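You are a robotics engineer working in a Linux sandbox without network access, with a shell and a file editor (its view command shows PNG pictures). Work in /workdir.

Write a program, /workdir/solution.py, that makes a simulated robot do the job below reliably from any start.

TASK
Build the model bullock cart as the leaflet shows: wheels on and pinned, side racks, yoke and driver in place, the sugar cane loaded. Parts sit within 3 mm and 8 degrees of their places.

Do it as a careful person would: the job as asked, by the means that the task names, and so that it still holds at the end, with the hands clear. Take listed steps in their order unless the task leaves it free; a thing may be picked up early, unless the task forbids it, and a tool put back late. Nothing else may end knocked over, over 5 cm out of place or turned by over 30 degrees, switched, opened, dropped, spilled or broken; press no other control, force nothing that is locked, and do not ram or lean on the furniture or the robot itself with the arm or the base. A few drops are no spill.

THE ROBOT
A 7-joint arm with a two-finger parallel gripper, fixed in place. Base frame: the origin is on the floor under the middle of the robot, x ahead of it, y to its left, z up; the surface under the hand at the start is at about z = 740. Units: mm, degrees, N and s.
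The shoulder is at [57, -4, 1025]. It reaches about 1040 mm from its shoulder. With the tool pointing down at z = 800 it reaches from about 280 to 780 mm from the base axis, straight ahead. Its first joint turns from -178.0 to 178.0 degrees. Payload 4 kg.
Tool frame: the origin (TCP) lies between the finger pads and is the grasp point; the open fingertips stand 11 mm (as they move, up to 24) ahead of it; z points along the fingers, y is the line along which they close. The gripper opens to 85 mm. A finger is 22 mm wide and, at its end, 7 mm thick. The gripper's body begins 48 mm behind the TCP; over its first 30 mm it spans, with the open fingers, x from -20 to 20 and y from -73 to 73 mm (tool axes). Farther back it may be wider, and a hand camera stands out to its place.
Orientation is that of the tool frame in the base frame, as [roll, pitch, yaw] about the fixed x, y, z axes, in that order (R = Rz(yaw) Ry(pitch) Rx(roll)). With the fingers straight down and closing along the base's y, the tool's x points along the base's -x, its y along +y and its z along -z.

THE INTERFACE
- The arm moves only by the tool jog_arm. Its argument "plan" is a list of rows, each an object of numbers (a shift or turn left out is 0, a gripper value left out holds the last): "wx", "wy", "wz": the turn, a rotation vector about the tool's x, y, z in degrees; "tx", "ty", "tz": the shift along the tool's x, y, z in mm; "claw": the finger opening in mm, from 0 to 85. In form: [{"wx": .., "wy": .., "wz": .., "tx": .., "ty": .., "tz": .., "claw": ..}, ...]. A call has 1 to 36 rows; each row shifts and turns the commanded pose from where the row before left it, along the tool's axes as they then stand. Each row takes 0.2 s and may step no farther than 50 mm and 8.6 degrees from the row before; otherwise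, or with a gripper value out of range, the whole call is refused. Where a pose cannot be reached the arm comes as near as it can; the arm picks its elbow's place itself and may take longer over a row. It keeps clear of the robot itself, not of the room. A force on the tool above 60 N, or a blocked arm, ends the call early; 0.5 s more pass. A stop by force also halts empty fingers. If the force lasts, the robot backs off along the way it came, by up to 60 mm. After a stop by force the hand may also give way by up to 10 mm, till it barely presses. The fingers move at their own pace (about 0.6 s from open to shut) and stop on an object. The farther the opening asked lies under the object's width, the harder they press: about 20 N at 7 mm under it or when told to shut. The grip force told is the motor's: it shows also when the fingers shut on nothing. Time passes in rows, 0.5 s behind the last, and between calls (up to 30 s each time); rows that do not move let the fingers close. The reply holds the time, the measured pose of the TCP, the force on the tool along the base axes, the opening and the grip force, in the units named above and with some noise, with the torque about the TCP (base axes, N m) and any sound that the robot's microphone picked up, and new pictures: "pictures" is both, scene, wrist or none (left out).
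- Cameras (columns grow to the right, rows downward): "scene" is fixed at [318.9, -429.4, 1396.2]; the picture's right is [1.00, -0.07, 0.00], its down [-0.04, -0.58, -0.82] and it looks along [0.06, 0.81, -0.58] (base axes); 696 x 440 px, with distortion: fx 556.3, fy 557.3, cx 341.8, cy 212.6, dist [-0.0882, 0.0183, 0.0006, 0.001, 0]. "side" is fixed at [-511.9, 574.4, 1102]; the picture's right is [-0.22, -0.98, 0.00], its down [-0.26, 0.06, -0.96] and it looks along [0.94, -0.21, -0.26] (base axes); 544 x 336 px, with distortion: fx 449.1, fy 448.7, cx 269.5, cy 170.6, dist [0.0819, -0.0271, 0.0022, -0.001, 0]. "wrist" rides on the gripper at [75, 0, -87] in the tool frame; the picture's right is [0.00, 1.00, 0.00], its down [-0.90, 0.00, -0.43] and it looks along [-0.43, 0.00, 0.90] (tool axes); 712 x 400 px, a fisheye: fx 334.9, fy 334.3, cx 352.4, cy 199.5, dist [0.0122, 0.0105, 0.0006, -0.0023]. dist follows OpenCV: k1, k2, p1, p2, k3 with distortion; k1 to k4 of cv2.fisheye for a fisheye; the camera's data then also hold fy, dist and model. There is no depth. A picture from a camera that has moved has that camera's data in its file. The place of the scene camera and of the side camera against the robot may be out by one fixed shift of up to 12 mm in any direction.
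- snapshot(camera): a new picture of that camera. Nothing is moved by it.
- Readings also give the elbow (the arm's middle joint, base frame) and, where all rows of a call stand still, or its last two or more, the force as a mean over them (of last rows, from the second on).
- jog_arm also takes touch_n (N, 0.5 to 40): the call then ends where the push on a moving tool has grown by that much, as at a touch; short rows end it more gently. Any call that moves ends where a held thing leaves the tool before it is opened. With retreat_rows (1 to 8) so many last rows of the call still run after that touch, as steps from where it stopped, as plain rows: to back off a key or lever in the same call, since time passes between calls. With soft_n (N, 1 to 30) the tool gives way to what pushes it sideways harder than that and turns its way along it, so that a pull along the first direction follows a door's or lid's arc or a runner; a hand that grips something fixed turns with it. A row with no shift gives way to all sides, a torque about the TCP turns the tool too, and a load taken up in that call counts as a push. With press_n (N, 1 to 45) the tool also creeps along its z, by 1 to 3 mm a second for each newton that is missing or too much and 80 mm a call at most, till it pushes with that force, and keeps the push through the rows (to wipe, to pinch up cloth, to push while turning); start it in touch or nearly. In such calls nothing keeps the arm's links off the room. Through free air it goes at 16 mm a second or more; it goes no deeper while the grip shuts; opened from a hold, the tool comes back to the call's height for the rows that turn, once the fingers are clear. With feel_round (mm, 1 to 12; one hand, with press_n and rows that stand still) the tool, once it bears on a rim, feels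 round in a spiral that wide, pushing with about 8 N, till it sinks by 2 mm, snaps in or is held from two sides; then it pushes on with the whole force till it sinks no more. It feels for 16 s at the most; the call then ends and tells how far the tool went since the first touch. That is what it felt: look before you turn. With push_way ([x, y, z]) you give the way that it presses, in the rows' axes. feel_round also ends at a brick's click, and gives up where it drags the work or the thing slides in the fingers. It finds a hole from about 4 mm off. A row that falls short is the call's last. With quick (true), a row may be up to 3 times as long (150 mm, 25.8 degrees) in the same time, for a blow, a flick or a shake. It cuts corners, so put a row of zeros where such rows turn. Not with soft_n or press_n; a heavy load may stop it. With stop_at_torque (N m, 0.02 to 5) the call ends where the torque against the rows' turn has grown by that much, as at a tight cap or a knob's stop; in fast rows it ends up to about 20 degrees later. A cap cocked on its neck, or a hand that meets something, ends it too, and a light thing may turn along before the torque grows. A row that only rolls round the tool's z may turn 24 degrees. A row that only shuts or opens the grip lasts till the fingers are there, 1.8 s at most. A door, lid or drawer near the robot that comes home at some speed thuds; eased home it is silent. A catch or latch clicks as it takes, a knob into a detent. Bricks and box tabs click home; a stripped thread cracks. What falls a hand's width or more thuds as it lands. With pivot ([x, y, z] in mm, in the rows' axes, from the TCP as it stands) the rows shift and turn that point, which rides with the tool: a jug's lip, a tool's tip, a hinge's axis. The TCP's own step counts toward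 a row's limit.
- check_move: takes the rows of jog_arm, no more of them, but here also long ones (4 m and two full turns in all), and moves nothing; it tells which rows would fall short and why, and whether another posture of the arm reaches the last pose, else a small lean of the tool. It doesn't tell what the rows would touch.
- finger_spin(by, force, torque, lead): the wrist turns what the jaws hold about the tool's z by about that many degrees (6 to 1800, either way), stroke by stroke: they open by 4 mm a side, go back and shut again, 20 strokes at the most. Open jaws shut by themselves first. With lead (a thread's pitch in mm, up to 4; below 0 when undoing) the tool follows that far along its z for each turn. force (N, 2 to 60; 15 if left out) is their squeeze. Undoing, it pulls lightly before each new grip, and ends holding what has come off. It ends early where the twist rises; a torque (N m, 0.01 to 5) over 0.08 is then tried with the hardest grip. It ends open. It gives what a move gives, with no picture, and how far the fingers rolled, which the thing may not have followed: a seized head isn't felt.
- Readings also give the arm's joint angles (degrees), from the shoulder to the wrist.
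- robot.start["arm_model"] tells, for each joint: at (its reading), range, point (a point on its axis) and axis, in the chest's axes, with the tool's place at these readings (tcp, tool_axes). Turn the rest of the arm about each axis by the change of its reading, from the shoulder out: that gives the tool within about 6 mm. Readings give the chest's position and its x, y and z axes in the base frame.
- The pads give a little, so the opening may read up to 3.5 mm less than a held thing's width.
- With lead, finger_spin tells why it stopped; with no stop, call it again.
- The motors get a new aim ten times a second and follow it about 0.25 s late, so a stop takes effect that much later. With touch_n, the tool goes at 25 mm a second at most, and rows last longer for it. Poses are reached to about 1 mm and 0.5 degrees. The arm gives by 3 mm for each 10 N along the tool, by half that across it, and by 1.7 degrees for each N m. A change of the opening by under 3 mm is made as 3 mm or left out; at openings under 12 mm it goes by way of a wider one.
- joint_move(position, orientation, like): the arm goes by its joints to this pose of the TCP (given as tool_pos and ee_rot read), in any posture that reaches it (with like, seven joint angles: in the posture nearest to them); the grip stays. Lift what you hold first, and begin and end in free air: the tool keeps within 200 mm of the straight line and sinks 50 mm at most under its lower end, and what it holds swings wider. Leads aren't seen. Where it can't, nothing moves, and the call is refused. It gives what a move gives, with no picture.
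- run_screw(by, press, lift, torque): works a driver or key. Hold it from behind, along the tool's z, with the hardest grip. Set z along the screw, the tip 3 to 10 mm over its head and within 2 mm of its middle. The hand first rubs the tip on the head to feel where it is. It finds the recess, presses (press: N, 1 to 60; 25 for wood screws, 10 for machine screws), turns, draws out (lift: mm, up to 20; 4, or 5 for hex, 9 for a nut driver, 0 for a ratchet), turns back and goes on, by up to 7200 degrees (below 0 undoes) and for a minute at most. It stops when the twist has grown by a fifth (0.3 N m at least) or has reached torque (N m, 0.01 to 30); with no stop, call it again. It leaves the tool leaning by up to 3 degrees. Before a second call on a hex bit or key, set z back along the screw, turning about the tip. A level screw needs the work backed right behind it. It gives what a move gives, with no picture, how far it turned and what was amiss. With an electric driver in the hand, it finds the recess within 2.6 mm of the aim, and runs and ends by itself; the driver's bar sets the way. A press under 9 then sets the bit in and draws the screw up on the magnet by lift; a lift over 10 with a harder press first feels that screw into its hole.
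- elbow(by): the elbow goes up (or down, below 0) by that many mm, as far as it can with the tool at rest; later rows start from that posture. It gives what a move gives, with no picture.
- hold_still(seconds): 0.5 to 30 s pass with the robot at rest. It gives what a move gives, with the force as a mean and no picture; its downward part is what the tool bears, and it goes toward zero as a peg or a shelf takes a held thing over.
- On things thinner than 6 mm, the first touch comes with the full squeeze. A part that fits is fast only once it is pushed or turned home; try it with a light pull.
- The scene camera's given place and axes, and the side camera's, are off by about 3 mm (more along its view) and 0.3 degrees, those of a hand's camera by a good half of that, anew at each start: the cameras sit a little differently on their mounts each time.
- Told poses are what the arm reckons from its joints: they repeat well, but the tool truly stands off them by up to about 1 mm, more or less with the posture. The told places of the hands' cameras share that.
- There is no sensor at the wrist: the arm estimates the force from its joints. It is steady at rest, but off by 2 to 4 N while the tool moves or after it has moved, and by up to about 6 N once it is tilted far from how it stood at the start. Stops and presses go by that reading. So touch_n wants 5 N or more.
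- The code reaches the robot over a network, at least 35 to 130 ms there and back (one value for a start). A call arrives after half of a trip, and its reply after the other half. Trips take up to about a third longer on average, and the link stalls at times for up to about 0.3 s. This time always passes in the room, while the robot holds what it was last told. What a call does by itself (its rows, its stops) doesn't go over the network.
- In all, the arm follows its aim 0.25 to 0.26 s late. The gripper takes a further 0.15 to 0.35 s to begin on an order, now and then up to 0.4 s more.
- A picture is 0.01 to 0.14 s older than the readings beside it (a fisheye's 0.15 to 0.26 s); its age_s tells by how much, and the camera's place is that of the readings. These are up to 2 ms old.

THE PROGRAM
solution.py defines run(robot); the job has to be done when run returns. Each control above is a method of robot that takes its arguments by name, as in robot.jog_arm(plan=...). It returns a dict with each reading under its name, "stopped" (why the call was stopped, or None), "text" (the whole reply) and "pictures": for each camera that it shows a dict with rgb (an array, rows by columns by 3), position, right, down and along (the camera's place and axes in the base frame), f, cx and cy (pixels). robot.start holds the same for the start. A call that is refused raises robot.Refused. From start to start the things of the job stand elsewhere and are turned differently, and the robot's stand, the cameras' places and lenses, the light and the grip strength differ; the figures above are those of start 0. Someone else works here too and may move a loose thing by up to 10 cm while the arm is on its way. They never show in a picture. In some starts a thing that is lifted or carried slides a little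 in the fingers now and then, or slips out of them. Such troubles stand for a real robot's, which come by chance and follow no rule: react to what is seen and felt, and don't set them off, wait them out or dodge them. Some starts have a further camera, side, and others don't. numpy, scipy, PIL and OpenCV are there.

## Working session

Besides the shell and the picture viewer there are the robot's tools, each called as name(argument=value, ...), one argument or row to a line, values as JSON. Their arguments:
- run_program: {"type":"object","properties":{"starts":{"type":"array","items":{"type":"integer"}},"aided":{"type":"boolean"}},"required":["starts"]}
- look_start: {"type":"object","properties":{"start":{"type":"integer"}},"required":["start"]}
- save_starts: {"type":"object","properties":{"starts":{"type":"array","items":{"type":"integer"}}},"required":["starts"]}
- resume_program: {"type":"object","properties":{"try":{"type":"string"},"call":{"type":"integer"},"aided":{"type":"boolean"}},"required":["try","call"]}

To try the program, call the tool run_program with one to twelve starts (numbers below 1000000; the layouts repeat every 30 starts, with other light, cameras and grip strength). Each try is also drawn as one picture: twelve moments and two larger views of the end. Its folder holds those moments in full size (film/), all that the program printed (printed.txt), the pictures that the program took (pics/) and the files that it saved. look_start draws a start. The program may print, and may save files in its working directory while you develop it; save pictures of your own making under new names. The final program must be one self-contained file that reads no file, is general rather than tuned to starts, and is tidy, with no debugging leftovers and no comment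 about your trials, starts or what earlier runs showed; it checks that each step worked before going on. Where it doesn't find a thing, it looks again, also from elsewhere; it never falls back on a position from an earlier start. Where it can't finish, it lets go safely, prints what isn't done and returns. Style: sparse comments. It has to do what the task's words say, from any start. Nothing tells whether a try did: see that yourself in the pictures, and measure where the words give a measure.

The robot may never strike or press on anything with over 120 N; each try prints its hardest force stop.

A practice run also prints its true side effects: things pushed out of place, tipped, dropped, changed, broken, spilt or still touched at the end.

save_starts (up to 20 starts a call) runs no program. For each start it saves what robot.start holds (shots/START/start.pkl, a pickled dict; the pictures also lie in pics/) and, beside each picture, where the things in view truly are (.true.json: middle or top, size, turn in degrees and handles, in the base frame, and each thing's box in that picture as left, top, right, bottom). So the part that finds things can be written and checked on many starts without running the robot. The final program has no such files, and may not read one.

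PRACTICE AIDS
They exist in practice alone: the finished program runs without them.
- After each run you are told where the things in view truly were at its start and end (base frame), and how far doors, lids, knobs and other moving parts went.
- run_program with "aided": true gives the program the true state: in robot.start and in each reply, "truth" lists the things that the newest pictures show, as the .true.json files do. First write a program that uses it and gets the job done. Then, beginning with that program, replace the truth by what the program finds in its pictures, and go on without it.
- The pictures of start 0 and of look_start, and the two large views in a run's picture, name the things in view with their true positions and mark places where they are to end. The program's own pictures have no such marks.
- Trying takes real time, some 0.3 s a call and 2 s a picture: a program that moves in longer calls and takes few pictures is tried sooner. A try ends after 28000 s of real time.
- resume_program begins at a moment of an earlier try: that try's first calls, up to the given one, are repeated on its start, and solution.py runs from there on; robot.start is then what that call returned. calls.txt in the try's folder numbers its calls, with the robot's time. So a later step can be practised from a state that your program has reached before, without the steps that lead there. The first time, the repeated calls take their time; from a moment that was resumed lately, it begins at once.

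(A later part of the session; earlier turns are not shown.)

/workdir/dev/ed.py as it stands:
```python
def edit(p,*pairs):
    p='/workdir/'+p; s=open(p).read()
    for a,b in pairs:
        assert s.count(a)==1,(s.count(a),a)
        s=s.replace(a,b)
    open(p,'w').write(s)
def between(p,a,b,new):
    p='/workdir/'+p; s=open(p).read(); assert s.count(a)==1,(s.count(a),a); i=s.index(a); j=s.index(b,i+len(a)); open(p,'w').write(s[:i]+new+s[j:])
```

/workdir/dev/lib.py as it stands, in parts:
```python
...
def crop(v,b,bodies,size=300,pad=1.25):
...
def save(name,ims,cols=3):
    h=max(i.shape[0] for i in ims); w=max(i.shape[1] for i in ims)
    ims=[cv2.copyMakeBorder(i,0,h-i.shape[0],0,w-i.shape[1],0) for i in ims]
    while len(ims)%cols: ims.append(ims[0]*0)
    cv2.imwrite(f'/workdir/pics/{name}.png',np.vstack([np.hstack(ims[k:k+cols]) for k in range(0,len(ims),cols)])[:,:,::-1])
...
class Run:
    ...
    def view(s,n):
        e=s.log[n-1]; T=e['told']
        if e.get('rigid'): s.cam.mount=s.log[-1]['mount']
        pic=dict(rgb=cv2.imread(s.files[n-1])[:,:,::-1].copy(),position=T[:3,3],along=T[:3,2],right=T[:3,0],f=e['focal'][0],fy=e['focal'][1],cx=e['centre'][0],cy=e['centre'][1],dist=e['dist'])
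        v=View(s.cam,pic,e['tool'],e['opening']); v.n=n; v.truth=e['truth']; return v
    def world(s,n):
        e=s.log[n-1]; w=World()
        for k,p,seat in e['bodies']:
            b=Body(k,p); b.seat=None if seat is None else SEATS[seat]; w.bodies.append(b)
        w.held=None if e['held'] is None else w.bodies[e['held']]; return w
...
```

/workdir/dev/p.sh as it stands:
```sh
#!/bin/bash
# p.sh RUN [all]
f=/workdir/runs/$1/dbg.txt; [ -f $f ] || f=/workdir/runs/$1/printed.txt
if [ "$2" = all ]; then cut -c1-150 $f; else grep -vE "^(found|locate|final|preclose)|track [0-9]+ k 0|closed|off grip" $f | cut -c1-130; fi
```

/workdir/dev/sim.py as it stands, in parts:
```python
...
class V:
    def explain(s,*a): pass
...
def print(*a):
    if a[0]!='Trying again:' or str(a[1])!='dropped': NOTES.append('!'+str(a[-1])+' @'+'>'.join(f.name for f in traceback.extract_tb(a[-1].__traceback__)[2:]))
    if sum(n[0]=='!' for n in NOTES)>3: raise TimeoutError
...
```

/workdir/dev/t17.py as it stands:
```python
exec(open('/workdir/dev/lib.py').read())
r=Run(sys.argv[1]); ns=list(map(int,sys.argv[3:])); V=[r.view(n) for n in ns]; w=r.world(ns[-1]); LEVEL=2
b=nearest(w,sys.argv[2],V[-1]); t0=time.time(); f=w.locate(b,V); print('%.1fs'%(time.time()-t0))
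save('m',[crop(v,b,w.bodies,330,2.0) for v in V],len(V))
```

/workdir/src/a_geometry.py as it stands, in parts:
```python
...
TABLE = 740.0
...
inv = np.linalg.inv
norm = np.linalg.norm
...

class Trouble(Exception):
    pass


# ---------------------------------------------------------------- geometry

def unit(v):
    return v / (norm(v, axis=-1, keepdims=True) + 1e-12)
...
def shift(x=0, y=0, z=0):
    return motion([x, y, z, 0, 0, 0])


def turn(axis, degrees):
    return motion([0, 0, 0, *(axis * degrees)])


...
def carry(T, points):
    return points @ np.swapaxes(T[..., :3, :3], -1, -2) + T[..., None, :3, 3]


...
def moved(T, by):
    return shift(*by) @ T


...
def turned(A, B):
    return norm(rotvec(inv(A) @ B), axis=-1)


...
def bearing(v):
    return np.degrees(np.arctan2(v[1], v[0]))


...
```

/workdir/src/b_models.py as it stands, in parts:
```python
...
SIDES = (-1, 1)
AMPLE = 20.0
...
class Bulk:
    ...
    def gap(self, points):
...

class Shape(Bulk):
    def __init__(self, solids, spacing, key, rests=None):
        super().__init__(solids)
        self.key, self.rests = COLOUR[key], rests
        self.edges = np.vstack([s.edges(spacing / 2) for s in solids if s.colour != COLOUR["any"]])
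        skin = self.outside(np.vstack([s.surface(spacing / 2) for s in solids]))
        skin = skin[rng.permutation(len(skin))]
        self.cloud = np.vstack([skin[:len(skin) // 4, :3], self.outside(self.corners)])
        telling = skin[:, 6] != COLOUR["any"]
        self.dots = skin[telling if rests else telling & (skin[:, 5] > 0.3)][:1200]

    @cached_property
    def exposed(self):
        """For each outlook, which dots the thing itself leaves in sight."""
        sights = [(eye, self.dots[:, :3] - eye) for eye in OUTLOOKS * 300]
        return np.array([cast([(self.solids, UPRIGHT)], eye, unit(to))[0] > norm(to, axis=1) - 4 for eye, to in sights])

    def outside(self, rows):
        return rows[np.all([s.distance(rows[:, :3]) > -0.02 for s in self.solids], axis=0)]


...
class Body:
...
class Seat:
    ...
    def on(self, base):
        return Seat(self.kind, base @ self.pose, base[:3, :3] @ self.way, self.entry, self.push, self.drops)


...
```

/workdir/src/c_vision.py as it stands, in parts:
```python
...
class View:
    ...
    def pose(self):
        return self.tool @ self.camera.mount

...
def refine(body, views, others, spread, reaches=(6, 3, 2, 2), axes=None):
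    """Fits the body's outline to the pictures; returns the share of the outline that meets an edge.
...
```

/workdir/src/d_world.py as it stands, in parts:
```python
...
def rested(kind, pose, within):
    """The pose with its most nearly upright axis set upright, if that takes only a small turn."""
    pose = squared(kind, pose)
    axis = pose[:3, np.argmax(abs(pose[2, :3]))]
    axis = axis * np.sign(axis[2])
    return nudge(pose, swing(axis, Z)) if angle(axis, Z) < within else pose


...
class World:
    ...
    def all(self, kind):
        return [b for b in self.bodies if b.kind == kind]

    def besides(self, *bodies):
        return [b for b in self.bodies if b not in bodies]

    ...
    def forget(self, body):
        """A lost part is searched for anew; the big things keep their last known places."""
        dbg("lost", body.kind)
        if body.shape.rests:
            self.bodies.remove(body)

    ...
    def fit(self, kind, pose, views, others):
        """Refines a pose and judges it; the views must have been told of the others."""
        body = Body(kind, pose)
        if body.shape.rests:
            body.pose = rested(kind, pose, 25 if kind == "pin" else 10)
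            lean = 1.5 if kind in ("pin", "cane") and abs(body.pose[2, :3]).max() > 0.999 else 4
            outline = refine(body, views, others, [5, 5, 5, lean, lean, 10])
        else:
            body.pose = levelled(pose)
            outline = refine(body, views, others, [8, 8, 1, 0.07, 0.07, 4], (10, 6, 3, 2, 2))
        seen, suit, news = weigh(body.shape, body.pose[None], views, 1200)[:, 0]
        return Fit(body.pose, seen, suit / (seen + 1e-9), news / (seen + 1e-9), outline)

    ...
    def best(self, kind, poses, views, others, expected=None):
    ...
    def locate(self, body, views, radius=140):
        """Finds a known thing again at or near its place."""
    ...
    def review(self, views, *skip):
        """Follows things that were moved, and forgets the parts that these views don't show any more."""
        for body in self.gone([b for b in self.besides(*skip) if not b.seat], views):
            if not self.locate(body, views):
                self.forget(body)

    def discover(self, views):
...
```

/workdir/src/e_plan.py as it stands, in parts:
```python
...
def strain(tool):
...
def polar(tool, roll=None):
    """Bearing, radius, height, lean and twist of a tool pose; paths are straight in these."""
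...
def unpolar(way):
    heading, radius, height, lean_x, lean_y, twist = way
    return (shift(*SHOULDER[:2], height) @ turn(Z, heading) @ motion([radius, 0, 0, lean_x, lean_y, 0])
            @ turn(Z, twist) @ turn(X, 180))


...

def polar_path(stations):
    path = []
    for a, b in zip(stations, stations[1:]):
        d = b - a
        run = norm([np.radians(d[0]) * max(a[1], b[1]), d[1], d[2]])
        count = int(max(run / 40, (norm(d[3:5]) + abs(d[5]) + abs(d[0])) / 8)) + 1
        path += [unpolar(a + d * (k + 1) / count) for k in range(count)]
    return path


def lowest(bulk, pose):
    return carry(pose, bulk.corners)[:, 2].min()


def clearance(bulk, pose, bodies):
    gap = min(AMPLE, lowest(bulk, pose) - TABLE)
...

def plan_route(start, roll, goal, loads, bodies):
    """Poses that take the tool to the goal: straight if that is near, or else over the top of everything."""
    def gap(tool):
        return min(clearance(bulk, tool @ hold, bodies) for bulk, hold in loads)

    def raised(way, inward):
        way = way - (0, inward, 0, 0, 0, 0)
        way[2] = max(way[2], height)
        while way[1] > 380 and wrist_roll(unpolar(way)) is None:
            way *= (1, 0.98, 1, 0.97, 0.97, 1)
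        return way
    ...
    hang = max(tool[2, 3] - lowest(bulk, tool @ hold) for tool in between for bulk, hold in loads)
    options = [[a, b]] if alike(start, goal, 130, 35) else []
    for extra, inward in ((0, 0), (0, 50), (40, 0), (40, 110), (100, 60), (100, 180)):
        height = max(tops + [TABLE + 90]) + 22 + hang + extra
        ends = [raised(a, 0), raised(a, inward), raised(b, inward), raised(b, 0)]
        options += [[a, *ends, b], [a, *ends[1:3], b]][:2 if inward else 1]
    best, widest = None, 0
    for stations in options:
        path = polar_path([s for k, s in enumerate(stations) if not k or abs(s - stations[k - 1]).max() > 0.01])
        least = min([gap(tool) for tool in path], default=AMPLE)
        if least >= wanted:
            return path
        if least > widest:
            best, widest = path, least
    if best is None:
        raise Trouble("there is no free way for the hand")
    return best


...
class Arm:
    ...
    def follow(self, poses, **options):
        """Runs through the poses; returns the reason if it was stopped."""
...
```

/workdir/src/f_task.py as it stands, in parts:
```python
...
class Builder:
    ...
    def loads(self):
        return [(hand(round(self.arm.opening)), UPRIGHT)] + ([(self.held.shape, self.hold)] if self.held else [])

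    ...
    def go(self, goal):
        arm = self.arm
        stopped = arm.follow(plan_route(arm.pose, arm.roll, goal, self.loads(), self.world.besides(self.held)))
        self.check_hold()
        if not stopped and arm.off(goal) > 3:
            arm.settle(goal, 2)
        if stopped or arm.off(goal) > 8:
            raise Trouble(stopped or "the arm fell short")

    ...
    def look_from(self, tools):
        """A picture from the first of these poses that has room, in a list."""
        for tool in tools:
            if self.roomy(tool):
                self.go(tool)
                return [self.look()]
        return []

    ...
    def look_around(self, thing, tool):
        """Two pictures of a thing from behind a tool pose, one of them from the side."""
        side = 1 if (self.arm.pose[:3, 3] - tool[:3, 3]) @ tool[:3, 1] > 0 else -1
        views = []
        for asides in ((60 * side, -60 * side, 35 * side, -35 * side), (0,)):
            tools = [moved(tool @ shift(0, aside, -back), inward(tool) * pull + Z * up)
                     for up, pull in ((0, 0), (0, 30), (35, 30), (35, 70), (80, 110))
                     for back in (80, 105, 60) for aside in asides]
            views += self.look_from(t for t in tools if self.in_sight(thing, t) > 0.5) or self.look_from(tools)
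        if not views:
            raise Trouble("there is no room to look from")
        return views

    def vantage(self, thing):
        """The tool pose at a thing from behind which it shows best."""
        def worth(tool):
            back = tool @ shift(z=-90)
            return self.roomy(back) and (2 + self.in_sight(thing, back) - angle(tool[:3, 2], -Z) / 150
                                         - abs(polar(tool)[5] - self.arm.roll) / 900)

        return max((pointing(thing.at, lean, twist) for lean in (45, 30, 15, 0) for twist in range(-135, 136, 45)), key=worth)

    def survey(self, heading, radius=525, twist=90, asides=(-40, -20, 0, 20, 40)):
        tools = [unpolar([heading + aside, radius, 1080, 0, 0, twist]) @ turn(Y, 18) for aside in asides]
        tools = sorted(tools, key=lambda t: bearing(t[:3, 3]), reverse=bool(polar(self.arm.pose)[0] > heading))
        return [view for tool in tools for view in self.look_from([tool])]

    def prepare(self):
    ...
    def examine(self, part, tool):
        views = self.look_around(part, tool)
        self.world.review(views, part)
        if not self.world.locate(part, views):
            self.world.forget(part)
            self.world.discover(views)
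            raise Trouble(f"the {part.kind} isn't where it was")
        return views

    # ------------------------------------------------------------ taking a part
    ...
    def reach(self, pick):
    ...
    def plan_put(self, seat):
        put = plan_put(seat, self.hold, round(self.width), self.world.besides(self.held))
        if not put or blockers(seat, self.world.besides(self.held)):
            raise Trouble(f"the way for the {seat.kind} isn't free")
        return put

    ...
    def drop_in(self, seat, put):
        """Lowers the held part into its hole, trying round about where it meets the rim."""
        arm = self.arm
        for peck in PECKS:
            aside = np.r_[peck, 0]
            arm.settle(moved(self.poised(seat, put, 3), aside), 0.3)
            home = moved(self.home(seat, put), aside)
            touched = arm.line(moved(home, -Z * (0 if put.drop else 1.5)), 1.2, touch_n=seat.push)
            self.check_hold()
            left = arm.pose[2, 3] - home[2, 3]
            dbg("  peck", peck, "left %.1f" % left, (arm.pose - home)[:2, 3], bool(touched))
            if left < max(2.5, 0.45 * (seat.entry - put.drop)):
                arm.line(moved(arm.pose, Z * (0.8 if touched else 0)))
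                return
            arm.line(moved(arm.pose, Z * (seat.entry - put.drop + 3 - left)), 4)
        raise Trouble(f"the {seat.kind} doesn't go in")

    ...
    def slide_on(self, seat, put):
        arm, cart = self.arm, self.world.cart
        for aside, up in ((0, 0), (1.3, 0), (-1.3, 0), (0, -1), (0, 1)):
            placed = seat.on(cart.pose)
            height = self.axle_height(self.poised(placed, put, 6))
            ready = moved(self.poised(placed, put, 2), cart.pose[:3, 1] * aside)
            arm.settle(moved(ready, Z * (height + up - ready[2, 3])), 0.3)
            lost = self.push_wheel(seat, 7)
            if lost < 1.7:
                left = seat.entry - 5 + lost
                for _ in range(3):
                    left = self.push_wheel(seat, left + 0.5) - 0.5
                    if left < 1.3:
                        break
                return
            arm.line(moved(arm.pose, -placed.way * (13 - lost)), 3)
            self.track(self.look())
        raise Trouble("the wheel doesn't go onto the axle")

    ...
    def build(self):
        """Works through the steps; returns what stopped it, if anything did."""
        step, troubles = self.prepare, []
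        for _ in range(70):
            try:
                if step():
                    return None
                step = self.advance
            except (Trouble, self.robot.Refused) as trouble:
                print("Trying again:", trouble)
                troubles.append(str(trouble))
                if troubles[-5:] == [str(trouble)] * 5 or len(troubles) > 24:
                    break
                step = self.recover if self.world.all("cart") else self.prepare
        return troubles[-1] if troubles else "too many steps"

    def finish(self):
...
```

```bash
cd /workdir; dev/p.sh 016_start128 all | awk '/PICK cane/{f=1} f' | head -50; cat dev/sim.py
```

```text
PICK cane call 466 t 1427 grip 5 open 49 slope 1 roll -136 cost 14
preclose cane 140,141,142 [679.1 239.1 779.3] 0.29 0.71 0.70 0.67 err [ 1.1  1.1 -0.7] tilt 1/0
  closed 34.6
  off grip [ 0.1  0.5  0.2 -0.3  0.4 -0.1]
  seeming 143 0.57 [ 0.3  0.7 -0.3 -0.1  0.4 -0.7]
  track 144 k 0 1.46/1.46 [ 0. -0.  0.  0.  0.  0.] err [ 1.5  0.7 -0.7] tilt 1/0
  track 145 k 1 1.17/1.15 [ 0.2 -0.5  3.2  0.   3.1  0.4] err [-0.9 -2.7  2.1] tilt 0/6
  SLID
locate cart 145 [457.5 479.4 739.1] 0.12 0.97 0.93 0.88 err [ 1.2 -0.5 -0.9] tilt 0/0
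Trying again: the way for the cane isn't free
ASIDE cane [ 0.   0.   1.   0.   0.  34.6]
Trying again: the cane slipped out of the fingers
found cane 149,150,151 [ 93.3 833.1 758.7] 0.27 0.80 0.76 0.70 err [ 0.3 -2.9  3.7] tilt 0/120
locate cane 152,153 [ 91.4 835.2 749.9] 0.23 0.75 0.74 0.75 err [-1.6 -0.8 -5.1] tilt 0/120
locate cane 154,155 [ 93.6 836.3 750.1] 0.23 0.74 0.72 0.80 err [ 0.6  0.3 -4.9] tilt 1/120
Trying again: the cane can't be set aside
locate cane 159,160 [ 92.6 836.2 755.5] 0.23 0.74 0.72 0.78 err [-0.4  0.2  0.5] tilt 0/120
ASIDE cane [ 0.   0.   1.   0.   0.  34.6]
locate cane 161,162 [ 92.6 836.2 755.5] NONE err [-0.4  0.2  0.5] tilt 0/120
lost cane
Trying again: the cane isn't where it was
found cane 163,164,165 [ 91.7 833.5 758.2] 0.26 0.76 0.63 0.74 err [-1.3 -2.5  3.2] tilt 1/120
locate cane 166,167 [ 92.7 835.8 755.3] 0.23 0.74 0.72 0.80 err [-0.3 -0.2  0.3] tilt 1/120
locate cane 168,169 [ 93.3 836.  754.6] 0.23 0.75 0.73 0.79 err [ 0.3  0.  -0.4] tilt 0/120
ASIDE cane [ 0.   0.   1.   0.   0.  34.6]
locate cane 170,171 [ 93.3 836.  754.6] NONE err [ 0.3  0.  -0.4] tilt 0/120
lost cane
Trying again: the cane isn't where it was
found cane 172,173,174 [ 91.8 833.3 757.9] 0.27 0.73 0.63 0.76 err [-1.2 -2.7  2.9] tilt 0/120
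locate cane 175,176 [ 93.  836.5 753.7] 0.23 0.74 0.72 0.81 err [ 0.   0.5 -1.3] tilt 0/120
locate cane 177,178 [ 91.6 835.4 754.2] 0.23 0.74 0.71 0.82 err [-1.4 -0.6 -0.8] tilt 1/120
ASIDE cane [ 0.   0.   1.   0.   0.  34.6]
locate cane 179,180 [ 91.6 835.4 754.2] NONE err [-1.4 -0.6 -0.8] tilt 1/120
lost cane
Trying again: the cane isn't where it was
found cane 181,182,183 [ 93.9 835.1 757.2] 0.25 0.75 0.65 0.72 err [ 0.9 -0.9  2.2] tilt 0/120
locate cane 184,185 [ 92.6 836.1 754.7] 0.23 0.75 0.73 0.80 err [-0.4  0.1 -0.3] tilt 1/120
locate cane 186,187 [ 92.9 836.  754. ] 0.25 0.84 0.82 0.81 err [-0.1 -0.  -1. ] tilt 1/120
ASIDE cane [ 0.   0.   1.   0.   0.  34.6]
locate cane 188,189 [ 92.9 836.  754. ] NONE err [-0.1 -0.  -1. ] tilt 1/120
lost cane
Trying again: the cane isn't where it was
found cane 190,191,192 [ 94.4 832.6 761.8] 0.26 0.74 0.64 0.77 err [ 1.4 -3.4  6.8] tilt 13/120
locate cane 193,194 [ 92.8 836.  753.9] 0.23 0.75 0.73 0.82 err [-0.2 -0.  -1.1] tilt 1/120
locate cane 195,196 [ 91.6 835.3 755. ] 0.25 0.82 0.81 0.83 err [-1.4 -0.7 -0. ] tilt 1/120
ASIDE cane [ 0.   0.   1.   0.   0.  34.6]
locate cane 197,198 [ 91.6 835.3 755. ] NONE err [-1.4 -0.7 -0. ] tilt 1/120
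lost cane
Trying again: the cane isn't where it was
Not done (the cane isn't where it was); still to fit: cane
exec(open('/workdir/dev/lib.py').read())
import json,os,signal,traceback
def _to(*a): raise TimeoutError
signal.signal(signal.SIGALRM,_to)
LEVEL=0; NOTES=[]
def dbg(*a,level=1):
    if a[0] in('ASIDE','DRAW'): NOTES.append(a[0]+' '+(a[1]+str(np.round(a[2][:3]).astype(int).tolist()).replace(' ','') if a[0]=='ASIDE' else str(a[1].round())))
def dbg_pick(part,pick):
    k=[g is pick.grip for g in GRIPS[part.kind]].index(True)
    if pick.grip.cost>=25 or pick.opening<pick.grip.width+9: NOTES.append('%s:g%d/%d°/+%d'%(part.kind,k,angle(pick.tool[:3,2],-Z),pick.opening-pick.grip.width))
def dbg_put(b,seat,put):
    if put.drop>4 or put.cost>60: NOTES.append('put %s d%d c%d'%(seat.kind,put.drop,put.cost))
dbg_fit=dbg_reply=lambda *a:None
def layout(i,r):
    th={(t['name'],tuple(t['centre'])):t for f in glob.glob(f'/workdir/shots/{i}/pics/*.true.json') for t in json.load(open(f))['things']}
    B=[]
    for t in th.values():
        b=truth_body(t)
        if 'leaflet' in t['name']: b=Body('leaflet',shift(*t['centre'][:2],740)@turn(Z,t['yaw'])@shift(0,-68,0))
        if not b: continue
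        if b.kind in('pin','driver') and t['tilt']>45: b.pose=b.pose@turn(Y,90)
        if b.kind=='wheel' and 753<t['centre'][2]<770: b.pose=shift(*b.at[:2],752)
        B.append(b)
    if os.path.exists(f'/workdir/dev/worlds/{i}.pkl'):
        R=[Body(*o) for o in pickle.load(open(f'/workdir/dev/worlds/{i}.pkl','rb'))]
        for o in R:
            if o.shape.rests:
                o.pose=rested(o.kind,o.pose,5)
                t=min([t for t in B if t.kind==o.kind],key=lambda t:norm(t.at-o.at),default=None)
                if t is not None and norm(t.at-o.at)<25: o.pose[:3,3]=t.at
        return R
    cart=[b for b in B if b.kind=='cart'][0]
    if not any(b.kind=='leaflet' for b in B): B.append(Body('leaflet',cart.pose@shift(-20,170,0)))
    if sum(b.kind=='board' for b in B)<2:
        p=max([b for b in B if b.kind=='pin'],key=lambda b:b.at[2]); B.append(Body('board',shift(p.at[0]+81,p.at[1]+25,740)@turn(Z,-45)))
    return B
def settle_at(b,pose,others):
    """lowers a pose till it rests"""
    pose=pose.copy(); pose[2,3]+=TABLE+130-lowest(b.shape,pose)
    while clearance(b.shape,pose,others)>0.6: pose[2,3]-=0.5
    return pose
class Robot:
    class Refused(Exception): pass
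    def __init__(s): s.T=unpolar([45,450,1100,0,0,90]); s.w=85; s.roll=90; s.start=s.reply(); s.calls=0; s.width=0; s.unreach=0
    def reply(s):
        r=wrist_roll(s.T); s.roll=s.roll if r is None else s.roll+wrap(r-s.roll)
        return {'tool_pos':s.T[:3,3],'ee_rot':Rotation.from_matrix(s.T[:3,:3]).as_euler('xyz',degrees=True),'gripper_width':s.w,'joint angles':[0]*6+[s.roll],'stopped':None}
    def jog_arm(s,plan,**o):
        s.calls+=1
        for r in plan:
            s.T=s.T@motion([r.get(k,0) for k in('tx','ty','tz','wx','wy','wz')])
            if 'claw' in r: s.w=r['claw'] or s.width
            if wrist_roll(s.T) is None: s.unreach+=1
            s.reply()
        return s.reply()
class W(World):
    def locate(s,b,v,radius=0): return True
    def review(s,*a): pass
    def discover(s,v): pass
    def gone(s,*a): return []
    def fit(s,kind,pose,*a): return Fit(pose,1,1,1,1)
class V:
    def explain(s,*a): pass
class Sim(Builder):
    pics=0; turnedyet=False; drop=None
    def prepare(s): pass
    def search(s,k): pass
    def look(s):
        s.pics+=1
        if s.held: s.held.pose=s.arm.pose@s.hold
        return V()
    def reach(s,pick): s.robot.width=pick.grip.width; Builder.reach(s,pick)
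    def close(s,part,grip):
        s.arm.claw(0); s.held,s.hold,s.width=part,inv(grip.pose),s.arm.opening; part.seat,part.doubted,s.tries_in_grip=None,False,0; part.tried=[]
    def track(s,v):
        if s.drop==s.held.kind and s.r.random()<.4:
            p=s.held; s.drop=None; others=s.world.besides(p)
            for k in range(200):
                rest=p.shape.rests[s.r.integers(len(p.shape.rests))] if p.kind not in ROUND else UPRIGHT if p.kind=='wheel' else turn(Y,90)
                if p.kind=='rack': rest=turn(Y,90)
                pose=settle_at(p,shift(*(p.at[:2]+s.r.normal(0,30+k/4,2)),0)@turn(Z,s.r.uniform(0,360))@rest,others)
                h=lowest(p.shape,pose)-TABLE
                if h<22 and all(abs(clearance(p.shape,moved(pose,d),others)-clearance(p.shape,pose,others))<.5 for d in(X*8,-X*8,Y*8,-Y*8)): break
            p.pose=squared(p.kind,pose); s.held=None; NOTES.append('DROP %s %s'%(p.kind,(inv(s.world.cart.pose)@pose)[:3,3].round().tolist())); raise Trouble('dropped')
    def axle_height(s,ready): s.arm.line(ready); return ready[2,3]
    def push_wheel(s,seat,d): s.arm.line(moved(s.arm.pose,seat.on(s.world.cart.pose).way*d)); return 0
    def gaze_error(s,doll): s.turnedyet^=True; return s.r.uniform(-180,180) if s.turnedyet else 0
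def print(*a):
    if a[0]!='Trying again:' or str(a[1])!='dropped': NOTES.append('!'+str(a[-1])+' @'+'>'.join(f.name for f in traceback.extract_tb(a[-1].__traceback__)[2:]))
    if sum(n[0]=='!' for n in NOTES)>3: raise TimeoutError
for arg in sys.argv[1:]:
    i,seed=(list(map(int,arg.split(':')))+[0])[:2]; r=np.random.default_rng(seed*100+i); NOTES.clear(); t0=time.time()
    b=Sim(Robot()); b.r=r; b.world=W(); b.world.bodies=layout(i,r); b.camera.mount=frame(np.array([75,0,-87.]),np.array([-.43,0,.9]),Y)
    for o in b.world.bodies: o.pose=squared(o.kind,o.pose)
    if seed%3==1:
        L=[o for o in b.world.bodies if o.kind in('cart','wheel','pin','driver') and lowest(o.shape,o.pose)<TABLE+3]; o=b.world.cart if r.random()<.6 else L[r.integers(len(L))]
        for k in range(200):
            pose=nudge(o.pose,[*(turn(Z,r.uniform(0,360))[:2,0]*r.uniform(50,100)),0,0,0,r.uniform(-15,15)])
            if clearance(o.shape,moved(pose,Z*6),b.world.besides(o))>5: NOTES.append('MOVED %s %s'%(o.kind,((pose-o.pose)[:3,3]@b.world.cart.pose[:3,:3])[:2].round().tolist())); o.pose=pose; break
    if seed%3==2: b.drop=['wheel','pin','rack','yoke','driver','cane'][(i+seed//3)%6]
    miss=b.world.missing(); signal.alarm(int(os.environ.get('T',110)))
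    try: res=b.build()
    except TimeoutError:
        res='timeout'; NOTES.append('TIMEOUT '+'>'.join(f.name for f in traceback.extract_tb(sys.exc_info()[2])))
    signal.alarm(0)
    sys.stdout.write('%s %s %.0fs pics %d unreach %d %s | %s\n'%(arg,'FAIL' if res else 'ok',time.time()-t0,b.pics,b.robot.unreach,miss or '','; '.join(n for k,n in enumerate(NOTES) if n not in NOTES[max(0,k-1):k]))); sys.stdout.flush()
    pickle.dump([(o.kind,o.pose,SEATS.index(o.seat) if o.seat else None) for o in b.world.bodies],open('/tmp/simworld_%s.pkl'%arg,'wb'))
```

```bash
cd /workdir; export OMP_NUM_THREADS=1 OPENBLAS_NUM_THREADS=1
python - <<'EOF'
import sys; sys.path.insert(0,'dev')
from ed import *
edit('src/a_geometry.py',('''class Trouble(Exception):
    pass
''','''class Trouble(Exception):
    """A step didn't work; the table is looked over before going on."""


class Blocked(Trouble):
    """The held part can't go in as planned."""
'''))
edit('src/d_world.py',('''            outline = refine(body, views, others, [5, 5, 5, lean, lean, 10])
''','''            outline = refine(body, views, others, [5, 5, 5, lean, lean, 10])
            sunk = TABLE - lowest(body.shape, body.pose)
            if sunk > 3:
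                body.pose = moved(body.pose, Z * sunk)
                outline = refine(body, views, others, [5, 5, 0.2, lean, lean, 10])
'''))
edit('src/e_plan.py',('''def lowest(bulk, pose):
    return carry(pose, bulk.corners)[:, 2].min()


''',''),
('''def polar_path(stations):
''','''def polar_path(stations, stride, degrees):
'''),
('''count = int(max(run / 40, (norm(d[3:5]) + abs(d[5]) + abs(d[0])) / 8)) + 1''','''count = int(max(run / stride, (norm(d[3:5]) + abs(d[5]) + abs(d[0])) / degrees)) + 1'''),
('''def plan_route(start, roll, goal, loads, bodies):
    """Poses that take the tool to the goal: straight if that is near, or else over the top of everything."""
''','''def tipped(path, sign):
    """The path with the hand leaning to one side between its ends."""
    return [tool @ turn(X, sign * 3.5 * min(k + 1, len(path) - 1 - k, 8)) for k, tool in enumerate(path)]


def plan_route(start, roll, goal, loads, bodies, rolls=False):
    """Poses that take the tool to the goal: straight if that is near, or else over the top of everything.

    A load that `rolls` is carried aslant, so that it would fall flat and stay within reach.
    """
'''),
('''        path = polar_path([s for k, s in enumerate(stations) if not k or abs(s - stations[k - 1]).max() > 0.01])
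        least = min([gap(tool) for tool in path], default=AMPLE)
        if least >= wanted:
            return path
''','''        stations = [s for k, s in enumerate(stations) if not k or abs(s - stations[k - 1]).max() > 0.01]
        path = polar_path(stations, *((24, 5) if len(loads) > 1 else (40, 8)))
        least = min([gap(tool) for tool in path], default=AMPLE)
        if least >= wanted:
            aslant = [tipped(path, sign) for sign in SIDES if rolls and len(stations) > 2]
            aslant = [p for p in aslant if all(strain(tool) < np.inf and gap(tool) >= wanted for tool in p)]
            return min(aslant, key=lambda p: max(map(strain, p)), default=path)
'''))
edit('src/b_models.py',('''class Shape(Bulk):''','''def lowest(bulk, pose):
    return carry(pose, bulk.corners)[:, 2].min()


class Shape(Bulk):'''))
edit('src/f_task.py',
('''        arm = self.arm
        stopped = arm.follow(plan_route(arm.pose, arm.roll, goal, self.loads(), self.world.besides(self.held)))
''','''        arm = self.arm
        rolls = self.held and self.held.kind == "wheel" and abs(self.hold[1, 2]) > 0.9
        stopped = arm.follow(plan_route(arm.pose, arm.roll, goal, self.loads(), self.world.besides(self.held), rolls))
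'''),
('''        tools = [unpolar([heading + aside, radius, 1080, 0, 0, twist]) @ turn(Y, 18) for aside in asides]
        tools = sorted(tools, key=lambda t: bearing(t[:3, 3]), reverse=bool(polar(self.arm.pose)[0] > heading))
        return [view for tool in tools for view in self.look_from([tool])]
''','''        views = []
        for aside in sorted(asides, reverse=bool(polar(self.arm.pose)[0] > heading)):
            views += self.look_from(unpolar([heading + aside, radius - pull, height, 0, 0, twist]) @ turn(Y, 18)
                                    for pull in (0, 60) for height in ((970, 1080) if self.held else (1080,)))
        if not views:
            raise Trouble("there is no room to look from")
        return views
'''),
('''        views = self.look_around(part, tool)
        self.world.review(views, part)
        if not self.world.locate(part, views):
            self.world.forget(part)
            self.world.discover(views)
            raise Trouble(f"the {part.kind} isn't where it was")
        return views
''','''        """Finds a thing from behind a tool pose, or else from another side."""
        for again in (False, True):
            views = self.look_around(part, self.vantage(part, tool) if again else tool)
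            self.world.review(views, part)
            if self.world.locate(part, views):
                return views
        self.world.forget(part)
        self.world.discover(views)
        raise Trouble(f"the {part.kind} isn't where it was")
'''),
('''    def vantage(self, thing):
        """The tool pose at a thing from behind which it shows best."""
        def worth(tool):
            back = tool @ shift(z=-90)
''','''    def vantage(self, thing, unlike=None):
        """The tool pose at a thing from behind which it shows best."""
        def worth(tool):
            back = tool @ shift(z=-90)
            if unlike is not None and turned(tool, unlike) < 60:
                return 0
'''),
('''raise Trouble(f"the way for the {seat.kind} isn't free")''','''raise Blocked(f"the way for the {seat.kind} isn't free")'''),
('''raise Trouble(f"the {seat.kind} doesn't go in")''','''raise Blocked(f"the {seat.kind} doesn't go in")'''),
('''raise Trouble("the wheel doesn't go onto the axle")''','''raise Blocked("the wheel doesn't go onto the axle")'''),
('''                step = self.recover if self.world.all("cart") else self.prepare
''','''                step = self.recover if self.world.all("cart") else self.prepare
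                step = self.get_clear if isinstance(trouble, Blocked) else step
'''))
EOF
python dev/t17.py 016_start128 cane 161 162; python dev/t17.py 016_start128 cane 154 155;python dev/t17.py 016_start128 cane 152 153; python dev/t17.py 016_start128 cane 170 171
```

```text
cane [([-30.3, 737.3, 754.8], 0, 0.0, 0.0, 0.0, 0.01, 0.0), ([-51.8, 803.6, 757.9], 0, 0.0, 0.0, 0.0, 0.01, 0.0), ([-9.5, 712.9, 762.8], 11, 0.0, 0.0, 0.0, 0.02, -0.09), ([-37.3, 802.9, 755.9], 11, 0.0, 0.0, 0.0, 0.01, -0.1), ([98.2, 836.1, 764.7], 11, 0.03, 0.12, 0.08, 0.55, 0.4), ([94.0, 836.3, 754.7], 0, 0.07, 0.17, 0.13, 0.76, 0.66), ([-9.3, 713.2, 764.4], 0, 0.02, 0.0, 0.0, 0.04, -0.18), ([-35.8, 801.1, 756.1], 0, 0.0, 0.0, 0.0, 0.02, 0.01), ([101.2, 837.0, 762.2], 2, 0.05, 0.04, 0.03, 0.41, 0.21)]
locate cane 161,162 [ 92.6 836.2 755.5] NONE err [-0.4  0.2  0.5] tilt 0/120
2.1s
cane [([107.0, 844.0, 755.0], 2, 0.21, 0.65, 0.63, 0.32, 0.59), ([93.3, 835.7, 756.2], 1, 0.22, 0.68, 0.65, 0.34, 0.66), ([93.4, 836.9, 754.6], 0, 0.21, 0.68, 0.66, 0.47, 0.8), ([58.6, 815.0, 755.0], 1, 0.2, 0.58, 0.56, 0.24, 0.43), ([34.1, 800.1, 755.2], 2, 0.15, 0.52, 0.51, 0.19, 0.28), ([94.0, 836.2, 754.8], 1, 0.22, 0.7, 0.67, 0.45, 0.79)]
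locate cane 154,155 [ 93.4 836.9 754.6] 0.21 0.68 0.66 0.47 err [ 0.4  0.9 -0.4] tilt 0/120
2.1s
cane [([93.6, 836.2, 755.5], 1, 0.23, 0.69, 0.67, 0.42, 0.77), ([71.0, 822.5, 755.0], 2, 0.23, 0.59, 0.58, 0.35, 0.57), ([110.1, 845.9, 756.9], 1, 0.2, 0.59, 0.56, 0.26, 0.45), ([114.3, 848.5, 756.0], 5, 0.22, 0.57, 0.54, 0.4, 0.55), ([52.8, 811.1, 758.0], 5, 0.19, 0.57, 0.56, 0.28, 0.41), ([93.5, 836.1, 755.5], 1, 0.23, 0.69, 0.67, 0.42, 0.78), ([114.2, 848.4, 756.3], 5, 0.22, 0.56, 0.54, 0.39, 0.53), ([52.9, 811.4, 757.7], 5, 0.19, 0.58, 0.56, 0.3, 0.44)]
locate cane 152,153 [ 93.3 833.1 758.7] NONE err [ 0.3 -2.9  3.7] tilt 0/120
2.8s
cane [([-40.7, 783.7, 772.3], 17, 0.0, 0.0, 0.0, 0.03, -0.08), ([-20.3, 826.3, 764.8], 11, 0.0, 0.0, 0.0, 0.03, -0.08), ([81.5, 827.3, 768.7], 13, 0.02, 0.1, 0.05, 0.5, 0.36), ([65.6, 823.4, 767.7], 14, 0.02, 0.13, 0.11, 0.42, 0.28), ([136.7, 858.3, 768.6], 14, 0.02, 0.02, 0.01, 0.29, 0.14), ([93.8, 836.2, 754.7], 1, 0.07, 0.16, 0.12, 0.76, 0.65), ([-44.2, 780.5, 775.1], 0, 0.02, 0.0, 0.0, 0.03, -0.53), ([-21.0, 829.2, 767.7], 1, 0.03, 0.0, 0.0, 0.14, -0.21), ([82.1, 826.3, 766.9], 3, 0.04, 0.14, 0.11, 0.37, 0.1), ([63.2, 820.0, 768.2], 1, 0.06, 0.04, 0.03, 0.33, -0.08), ([131.7, 858.8, 769.3], 2, 0.06, 0.01, 0.01, 0.35, -0.09)]
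locate cane 170,171 [ 93.3 836.  754.6] NONE err [ 0.3  0.  -0.4] tilt 0/120
2.4s
```

View /workdir/pics/m.png

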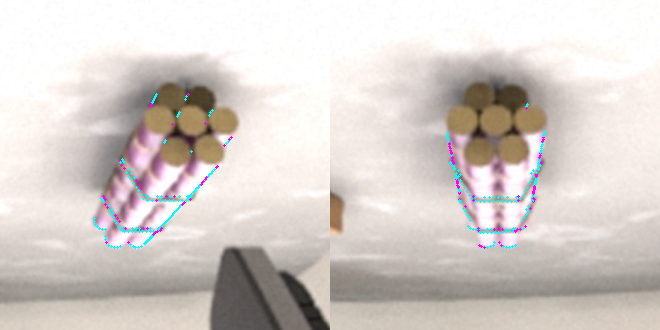

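```bash
cd /workdir; export OMP_NUM_THREADS=1 OPENBLAS_NUM_THREADS=1
cat > /tmp/t.py <<'EOF'
exec(open('/workdir/dev/lib.py').read())
r=Run('016_start128'); ims=[]
for ns in ((152,153),(154,155)):
    V=[r.view(n) for n in ns]; w=r.world(ns[-1]); b=w.all('cane')[0]; t=[t for t in V[-1].truth if 'cane' in t['name']][0]; print(t)
    O=w.besides(b)
    for v in V: v.explain(O)
    for dz in (0,-2,-5):
        c=Body('cane',shift(*t['centre'])@turn(Z,t['yaw'])@shift(z=dz)); c.pose[:3,:3]=rested('cane',b.pose,20)[:3,:3]
        o=refine(c,V,O,[5,5,5,1.5,1.5,10]); print(dz,c.at-t['centre'],o,inv(c.pose)@V[0].pose[:,3])
        if dz!=-2: ims+=[crop(v,c,O+[c],380,1.1) for v in V]
save('m',ims,4)
EOF
python /tmp/t.py
```

```text
{'name': 'sugar cane bundle', 'centre': [93.0, 836.0, 755.0], 'size': [34.0, 128.0, 30.0], 'yaw': -59.0, 'tilt': 120, 'foot_top_z': [733.0, 777.0]}
0 [ 2.7  1.7 -4.1] 0.7069547616805768 [ 13.3  79.3 185.9   1. ]
-2 [ 2.7  1.7 -4.1] 0.7049969074352027 [ 13.5  79.4 185.9   1. ]
-5 [ 2.5  1.6 -4.1] 0.6868803302249699 [ 14.6  78.6 186.    1. ]
{'name': 'sugar cane bundle', 'centre': [93.0, 836.0, 755.0], 'size': [34.0, 128.0, 30.0], 'yaw': -59.0, 'tilt': 120, 'foot_top_z': [733.0, 777.0]}
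0 [ 2.7  1.5 -3.4] 0.7243307405616167 [ 16.1  79.3 176.7   1. ]
-2 [ 2.8  1.5 -3.5] 0.7159891268719825 [ 16.2  79.6 176.7   1. ]
-5 [ 2.7  1.5 -4.3] 0.7155160998944079 [ 16.8  81.3 176.5   1. ]
```

View /workdir/pics/m.png

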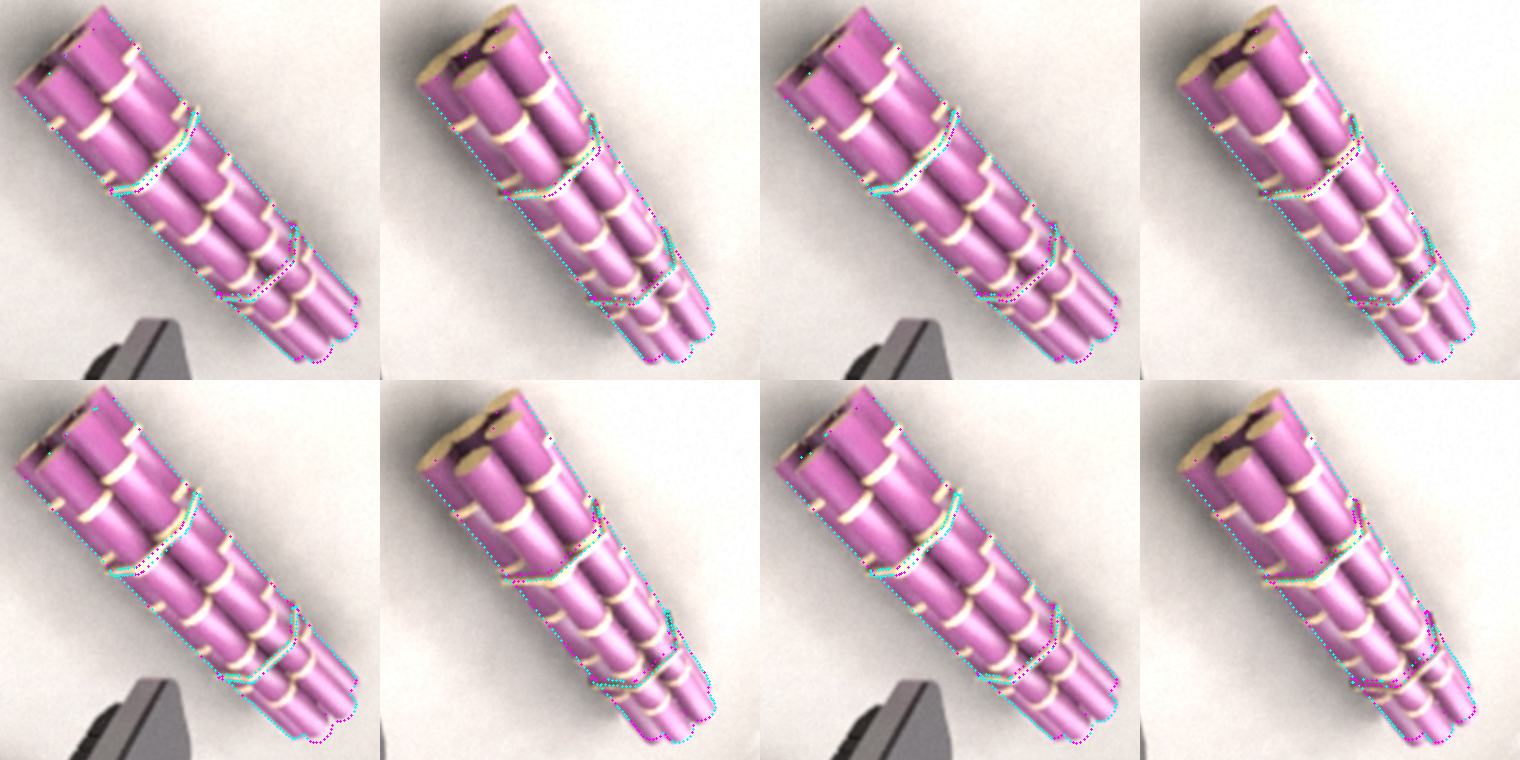

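```bash
cd /workdir; export OMP_NUM_THREADS=1 OPENBLAS_NUM_THREADS=1
python - <<'EOF'
import sys; sys.path.insert(0,'dev')
from ed import *
between('src/d_world.py','            sunk = TABLE','        else:\n            body.pose = levelled','''            sunk = max(TABLE - 1 - lowest(body.shape, body.pose), 0)
            sight = np.mean([view.pose[:3, 3] for view in views], axis=0) - body.at
            body.pose, outline = moved(body.pose, sight / sight[2] * sunk), outline - 0.02 * sunk
''')
EOF
python dev/t17.py 016_start128 cane 154 155 | tail -2;python dev/t17.py 016_start128 cane 152 153 | tail -2; cat dev/reg.sh; (seq 0 29 | sed 's/$/:2/' | xargs -P2 -n5 python dev/sim.py > /tmp/sim2.txt 2>&1; cat /tmp/sim2.txt | cut -c1-330)
```

```text
locate cane 154,155 [ 93.7 836.1 755.5] 0.22 0.69 0.67 0.66 err [0.7 0.1 0.5] tilt 2/120
1.5s
locate cane 152,153 [ 94.  836.4 754.8] 0.23 0.69 0.67 0.64 err [ 1.   0.4 -0.2] tilt 1/120
1.4s
#!/bin/bash
cd /workdir; export OMP_NUM_THREADS=1 OPENBLAS_NUM_THREADS=1
ls runs | grep -E "^(007|008|010|012|013)" | xargs -P2 -n1 timeout 200 python dev/t31.py
Still running in the background as job /tmp/bash_jobs.1000/5ee0d3bde658 (pid 8010).
```

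```bash
cut -c1-400 /tmp/sim2.txt | sort -n
```

```text
0:2 ok 36s pics 95 unreach 0  | DROP wheel [-136.0, -28.0, 11.0]; ASIDE wheel[-1,-1,0]; wheel:g4/32°/+16
1:2 ok 32s pics 86 unreach 0  | ASIDE driver[0,0,1]
2:2 FAIL 37s pics 66 unreach 0  | DROP rack [218.0, -56.0, 25.0]; !the rack can't be set aside @fill>set_aside>spot_for; TIMEOUT <module>>build>print
3:2 FAIL 61s pics 75 unreach 0  | DROP yoke [74.0, -334.0, 10.0]; !the yoke can't be set aside @fill>set_aside>spot_for; TIMEOUT <module>>build>print
4:2 ok 38s pics 96 unreach 0  | ASIDE wheel[-1,0,0]; wheel:g8/35°/+16; ASIDE pin[0,0,1]; pin:g9/31°/+16; driver:g8/46°/+5
5:2 ok 31s pics 93 unreach 0  | DROP cane [347.0, 12.0, 16.0]; ASIDE cane[0,0,1]
6:2 ok 37s pics 94 unreach 8  | DROP wheel [122.0, -32.0, 18.0]; ASIDE wheel[0,-1,0]; wheel:g6/45°/+16; driver:g7/44°/+16
7:2 ok 39s pics 93 unreach 0  | ASIDE wheel[1,0,0]; wheel:g8/35°/+16; DROP pin [-207.0, -110.0, 27.0]; pin:g7/45°/+16; put pin d7 c78
8:2 FAIL 37s pics 68 unreach 0  | DROP rack [-107.0, 59.0, 16.0]; !the rack can't be set aside @fill>set_aside>spot_for; TIMEOUT <module>>build>print
9:2 FAIL 54s pics 74 unreach 0  | DROP yoke [223.0, -214.0, 29.0]; !the yoke can't be set aside @fill>set_aside>spot_for; TIMEOUT <module>>build>print
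10:2 ok 34s pics 86 unreach 0  | ASIDE wheel[1,0,0]; wheel:g6/51°/+16
11:2 ok 30s pics 83 unreach 0  | driver:g12/31°/+16; DROP cane [308.0, -26.0, 36.0]
12:2 ok 31s pics 104 unreach 0  | DROP wheel [-158.0, 8.0, 27.0]; ASIDE wheel[-1,0,0]; wheel:g8/42°/+16; ASIDE wheel[1,0,0]; wheel:g6/45°/+16; pin:g4/31°/+16
13:2 ok 41s pics 93 unreach 0  | DROP pin [-279.0, -258.0, 23.0]; pin:g4/59°/+16; ASIDE cane[0,0,1]
14:2 FAIL 39s pics 76 unreach 0  | ASIDE driver[0,0,1]; pin:g4/31°/+16; DROP rack [231.0, -2.0, 25.0]; !the rack can't be set aside @fill>set_aside>spot_for; TIMEOUT <module>>build>print
15:2 FAIL 36s pics 85 unreach 0  | ASIDE wheel[-1,0,0]; wheel:g5/31°/+16; DROP yoke [-66.0, -226.0, 18.0]; !the yoke can't be set aside @fill>set_aside>spot_for; TIMEOUT <module>>build>print
16:2 ok 53s pics 95 unreach 0  | DROP driver [77.0, -93.0, 23.0]; ASIDE driver[1,0,0]; driver:g31/15°/+16; driver:g12/31°/+16
17:2 ok 30s pics 93 unreach 0  | pin:g4/31°/+16; ASIDE cane[0,0,1]; DROP cane [-268.0, -71.0, 36.0]
18:2 ok 34s pics 94 unreach 0  | DROP wheel [136.0, -14.0, 26.0]; ASIDE wheel[1,0,0]; wheel:g6/45°/+16; pin:g4/31°/+16; driver:g10/31°/+16
19:2 FAIL 50s pics 61 unreach 0  | DROP pin [-123.0, 84.0, 6.0]; ASIDE pin[-1,-1,0]; pin:g22/15°/+16; !the pin can't be set aside @fill>set_aside>spot_for; TIMEOUT <module>>build>print
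20:2 FAIL 48s pics 67 unreach 0  | pin:g4/31°/+16; DROP rack [119.0, 84.0, 16.0]; !the rack can't be set aside @fill>set_aside>spot_for; TIMEOUT <module>>build>print
21:2 FAIL 110s pics 314 unreach 0  | ASIDE wheel[-1,0,0]; wheel:g5/31°/+16; ASIDE wheel[-1,0,0]; wheel:g6/46°/+16; DROP yoke [-27.0, -354.0, 7.0]; ASIDE yoke[0,0,1]; yoke:g7/0°/+16; ASIDE yoke[0,0,1]; yoke:g7/0°/+16; ASIDE yoke[0,0,1]; yoke:g7/0°/+16; ASIDE yoke[0,0,1]; yoke:g7/0°/+16; ASIDE yoke[0,0,1]; yoke:g7/0°/+16; ASIDE yoke[0,0,1]; yoke:g7/0°/+16; ASIDE yoke[0,0,1]; yoke:g7/0°/+16; ASIDE yo
22:2 ok 38s pics 83 unreach 0  | DROP driver [125.0, -184.0, 12.0]; driver:g2/65°/+16
23:2 ok 43s pics 85 unreach 0  | DROP cane [39.0, 97.0, 26.0]
24:2 ok 44s pics 104 unreach 0  | DROP wheel [118.0, -44.0, 18.0]; ASIDE pin[0,0,1]; ASIDE wheel[-1,0,0]; wheel:g6/45°/+16
25:2 FAIL 42s pics 60 unreach 0  | pin:g5/31°/+5; DROP pin [-250.0, 67.0, 6.0]; ASIDE pin[-1,-1,0]; pin:g22/15°/+16; !the pin can't be set aside @fill>set_aside>spot_for; TIMEOUT <module>>build>print
26:2 FAIL 26s pics 68 unreach 0  | pin:g5/31°/+16; put pin d4 c86; DROP rack [94.0, -87.0, 16.0]; !the rack can't be set aside @fill>set_aside>spot_for; TIMEOUT <module>>build>print
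27:2 ok 33s pics 85 unreach 0  | DROP yoke [21.0, -289.0, 5.0]
28:2 ok 39s pics 96 unreach 0  | ASIDE wheel[-1,0,0]; wheel:g5/31°/+16; ASIDE cane[0,0,1]
29:2 ok 39s pics 94 unreach 0  | DROP cane [-43.0, 86.0, 26.0]; ASIDE cane[0,0,1]
```

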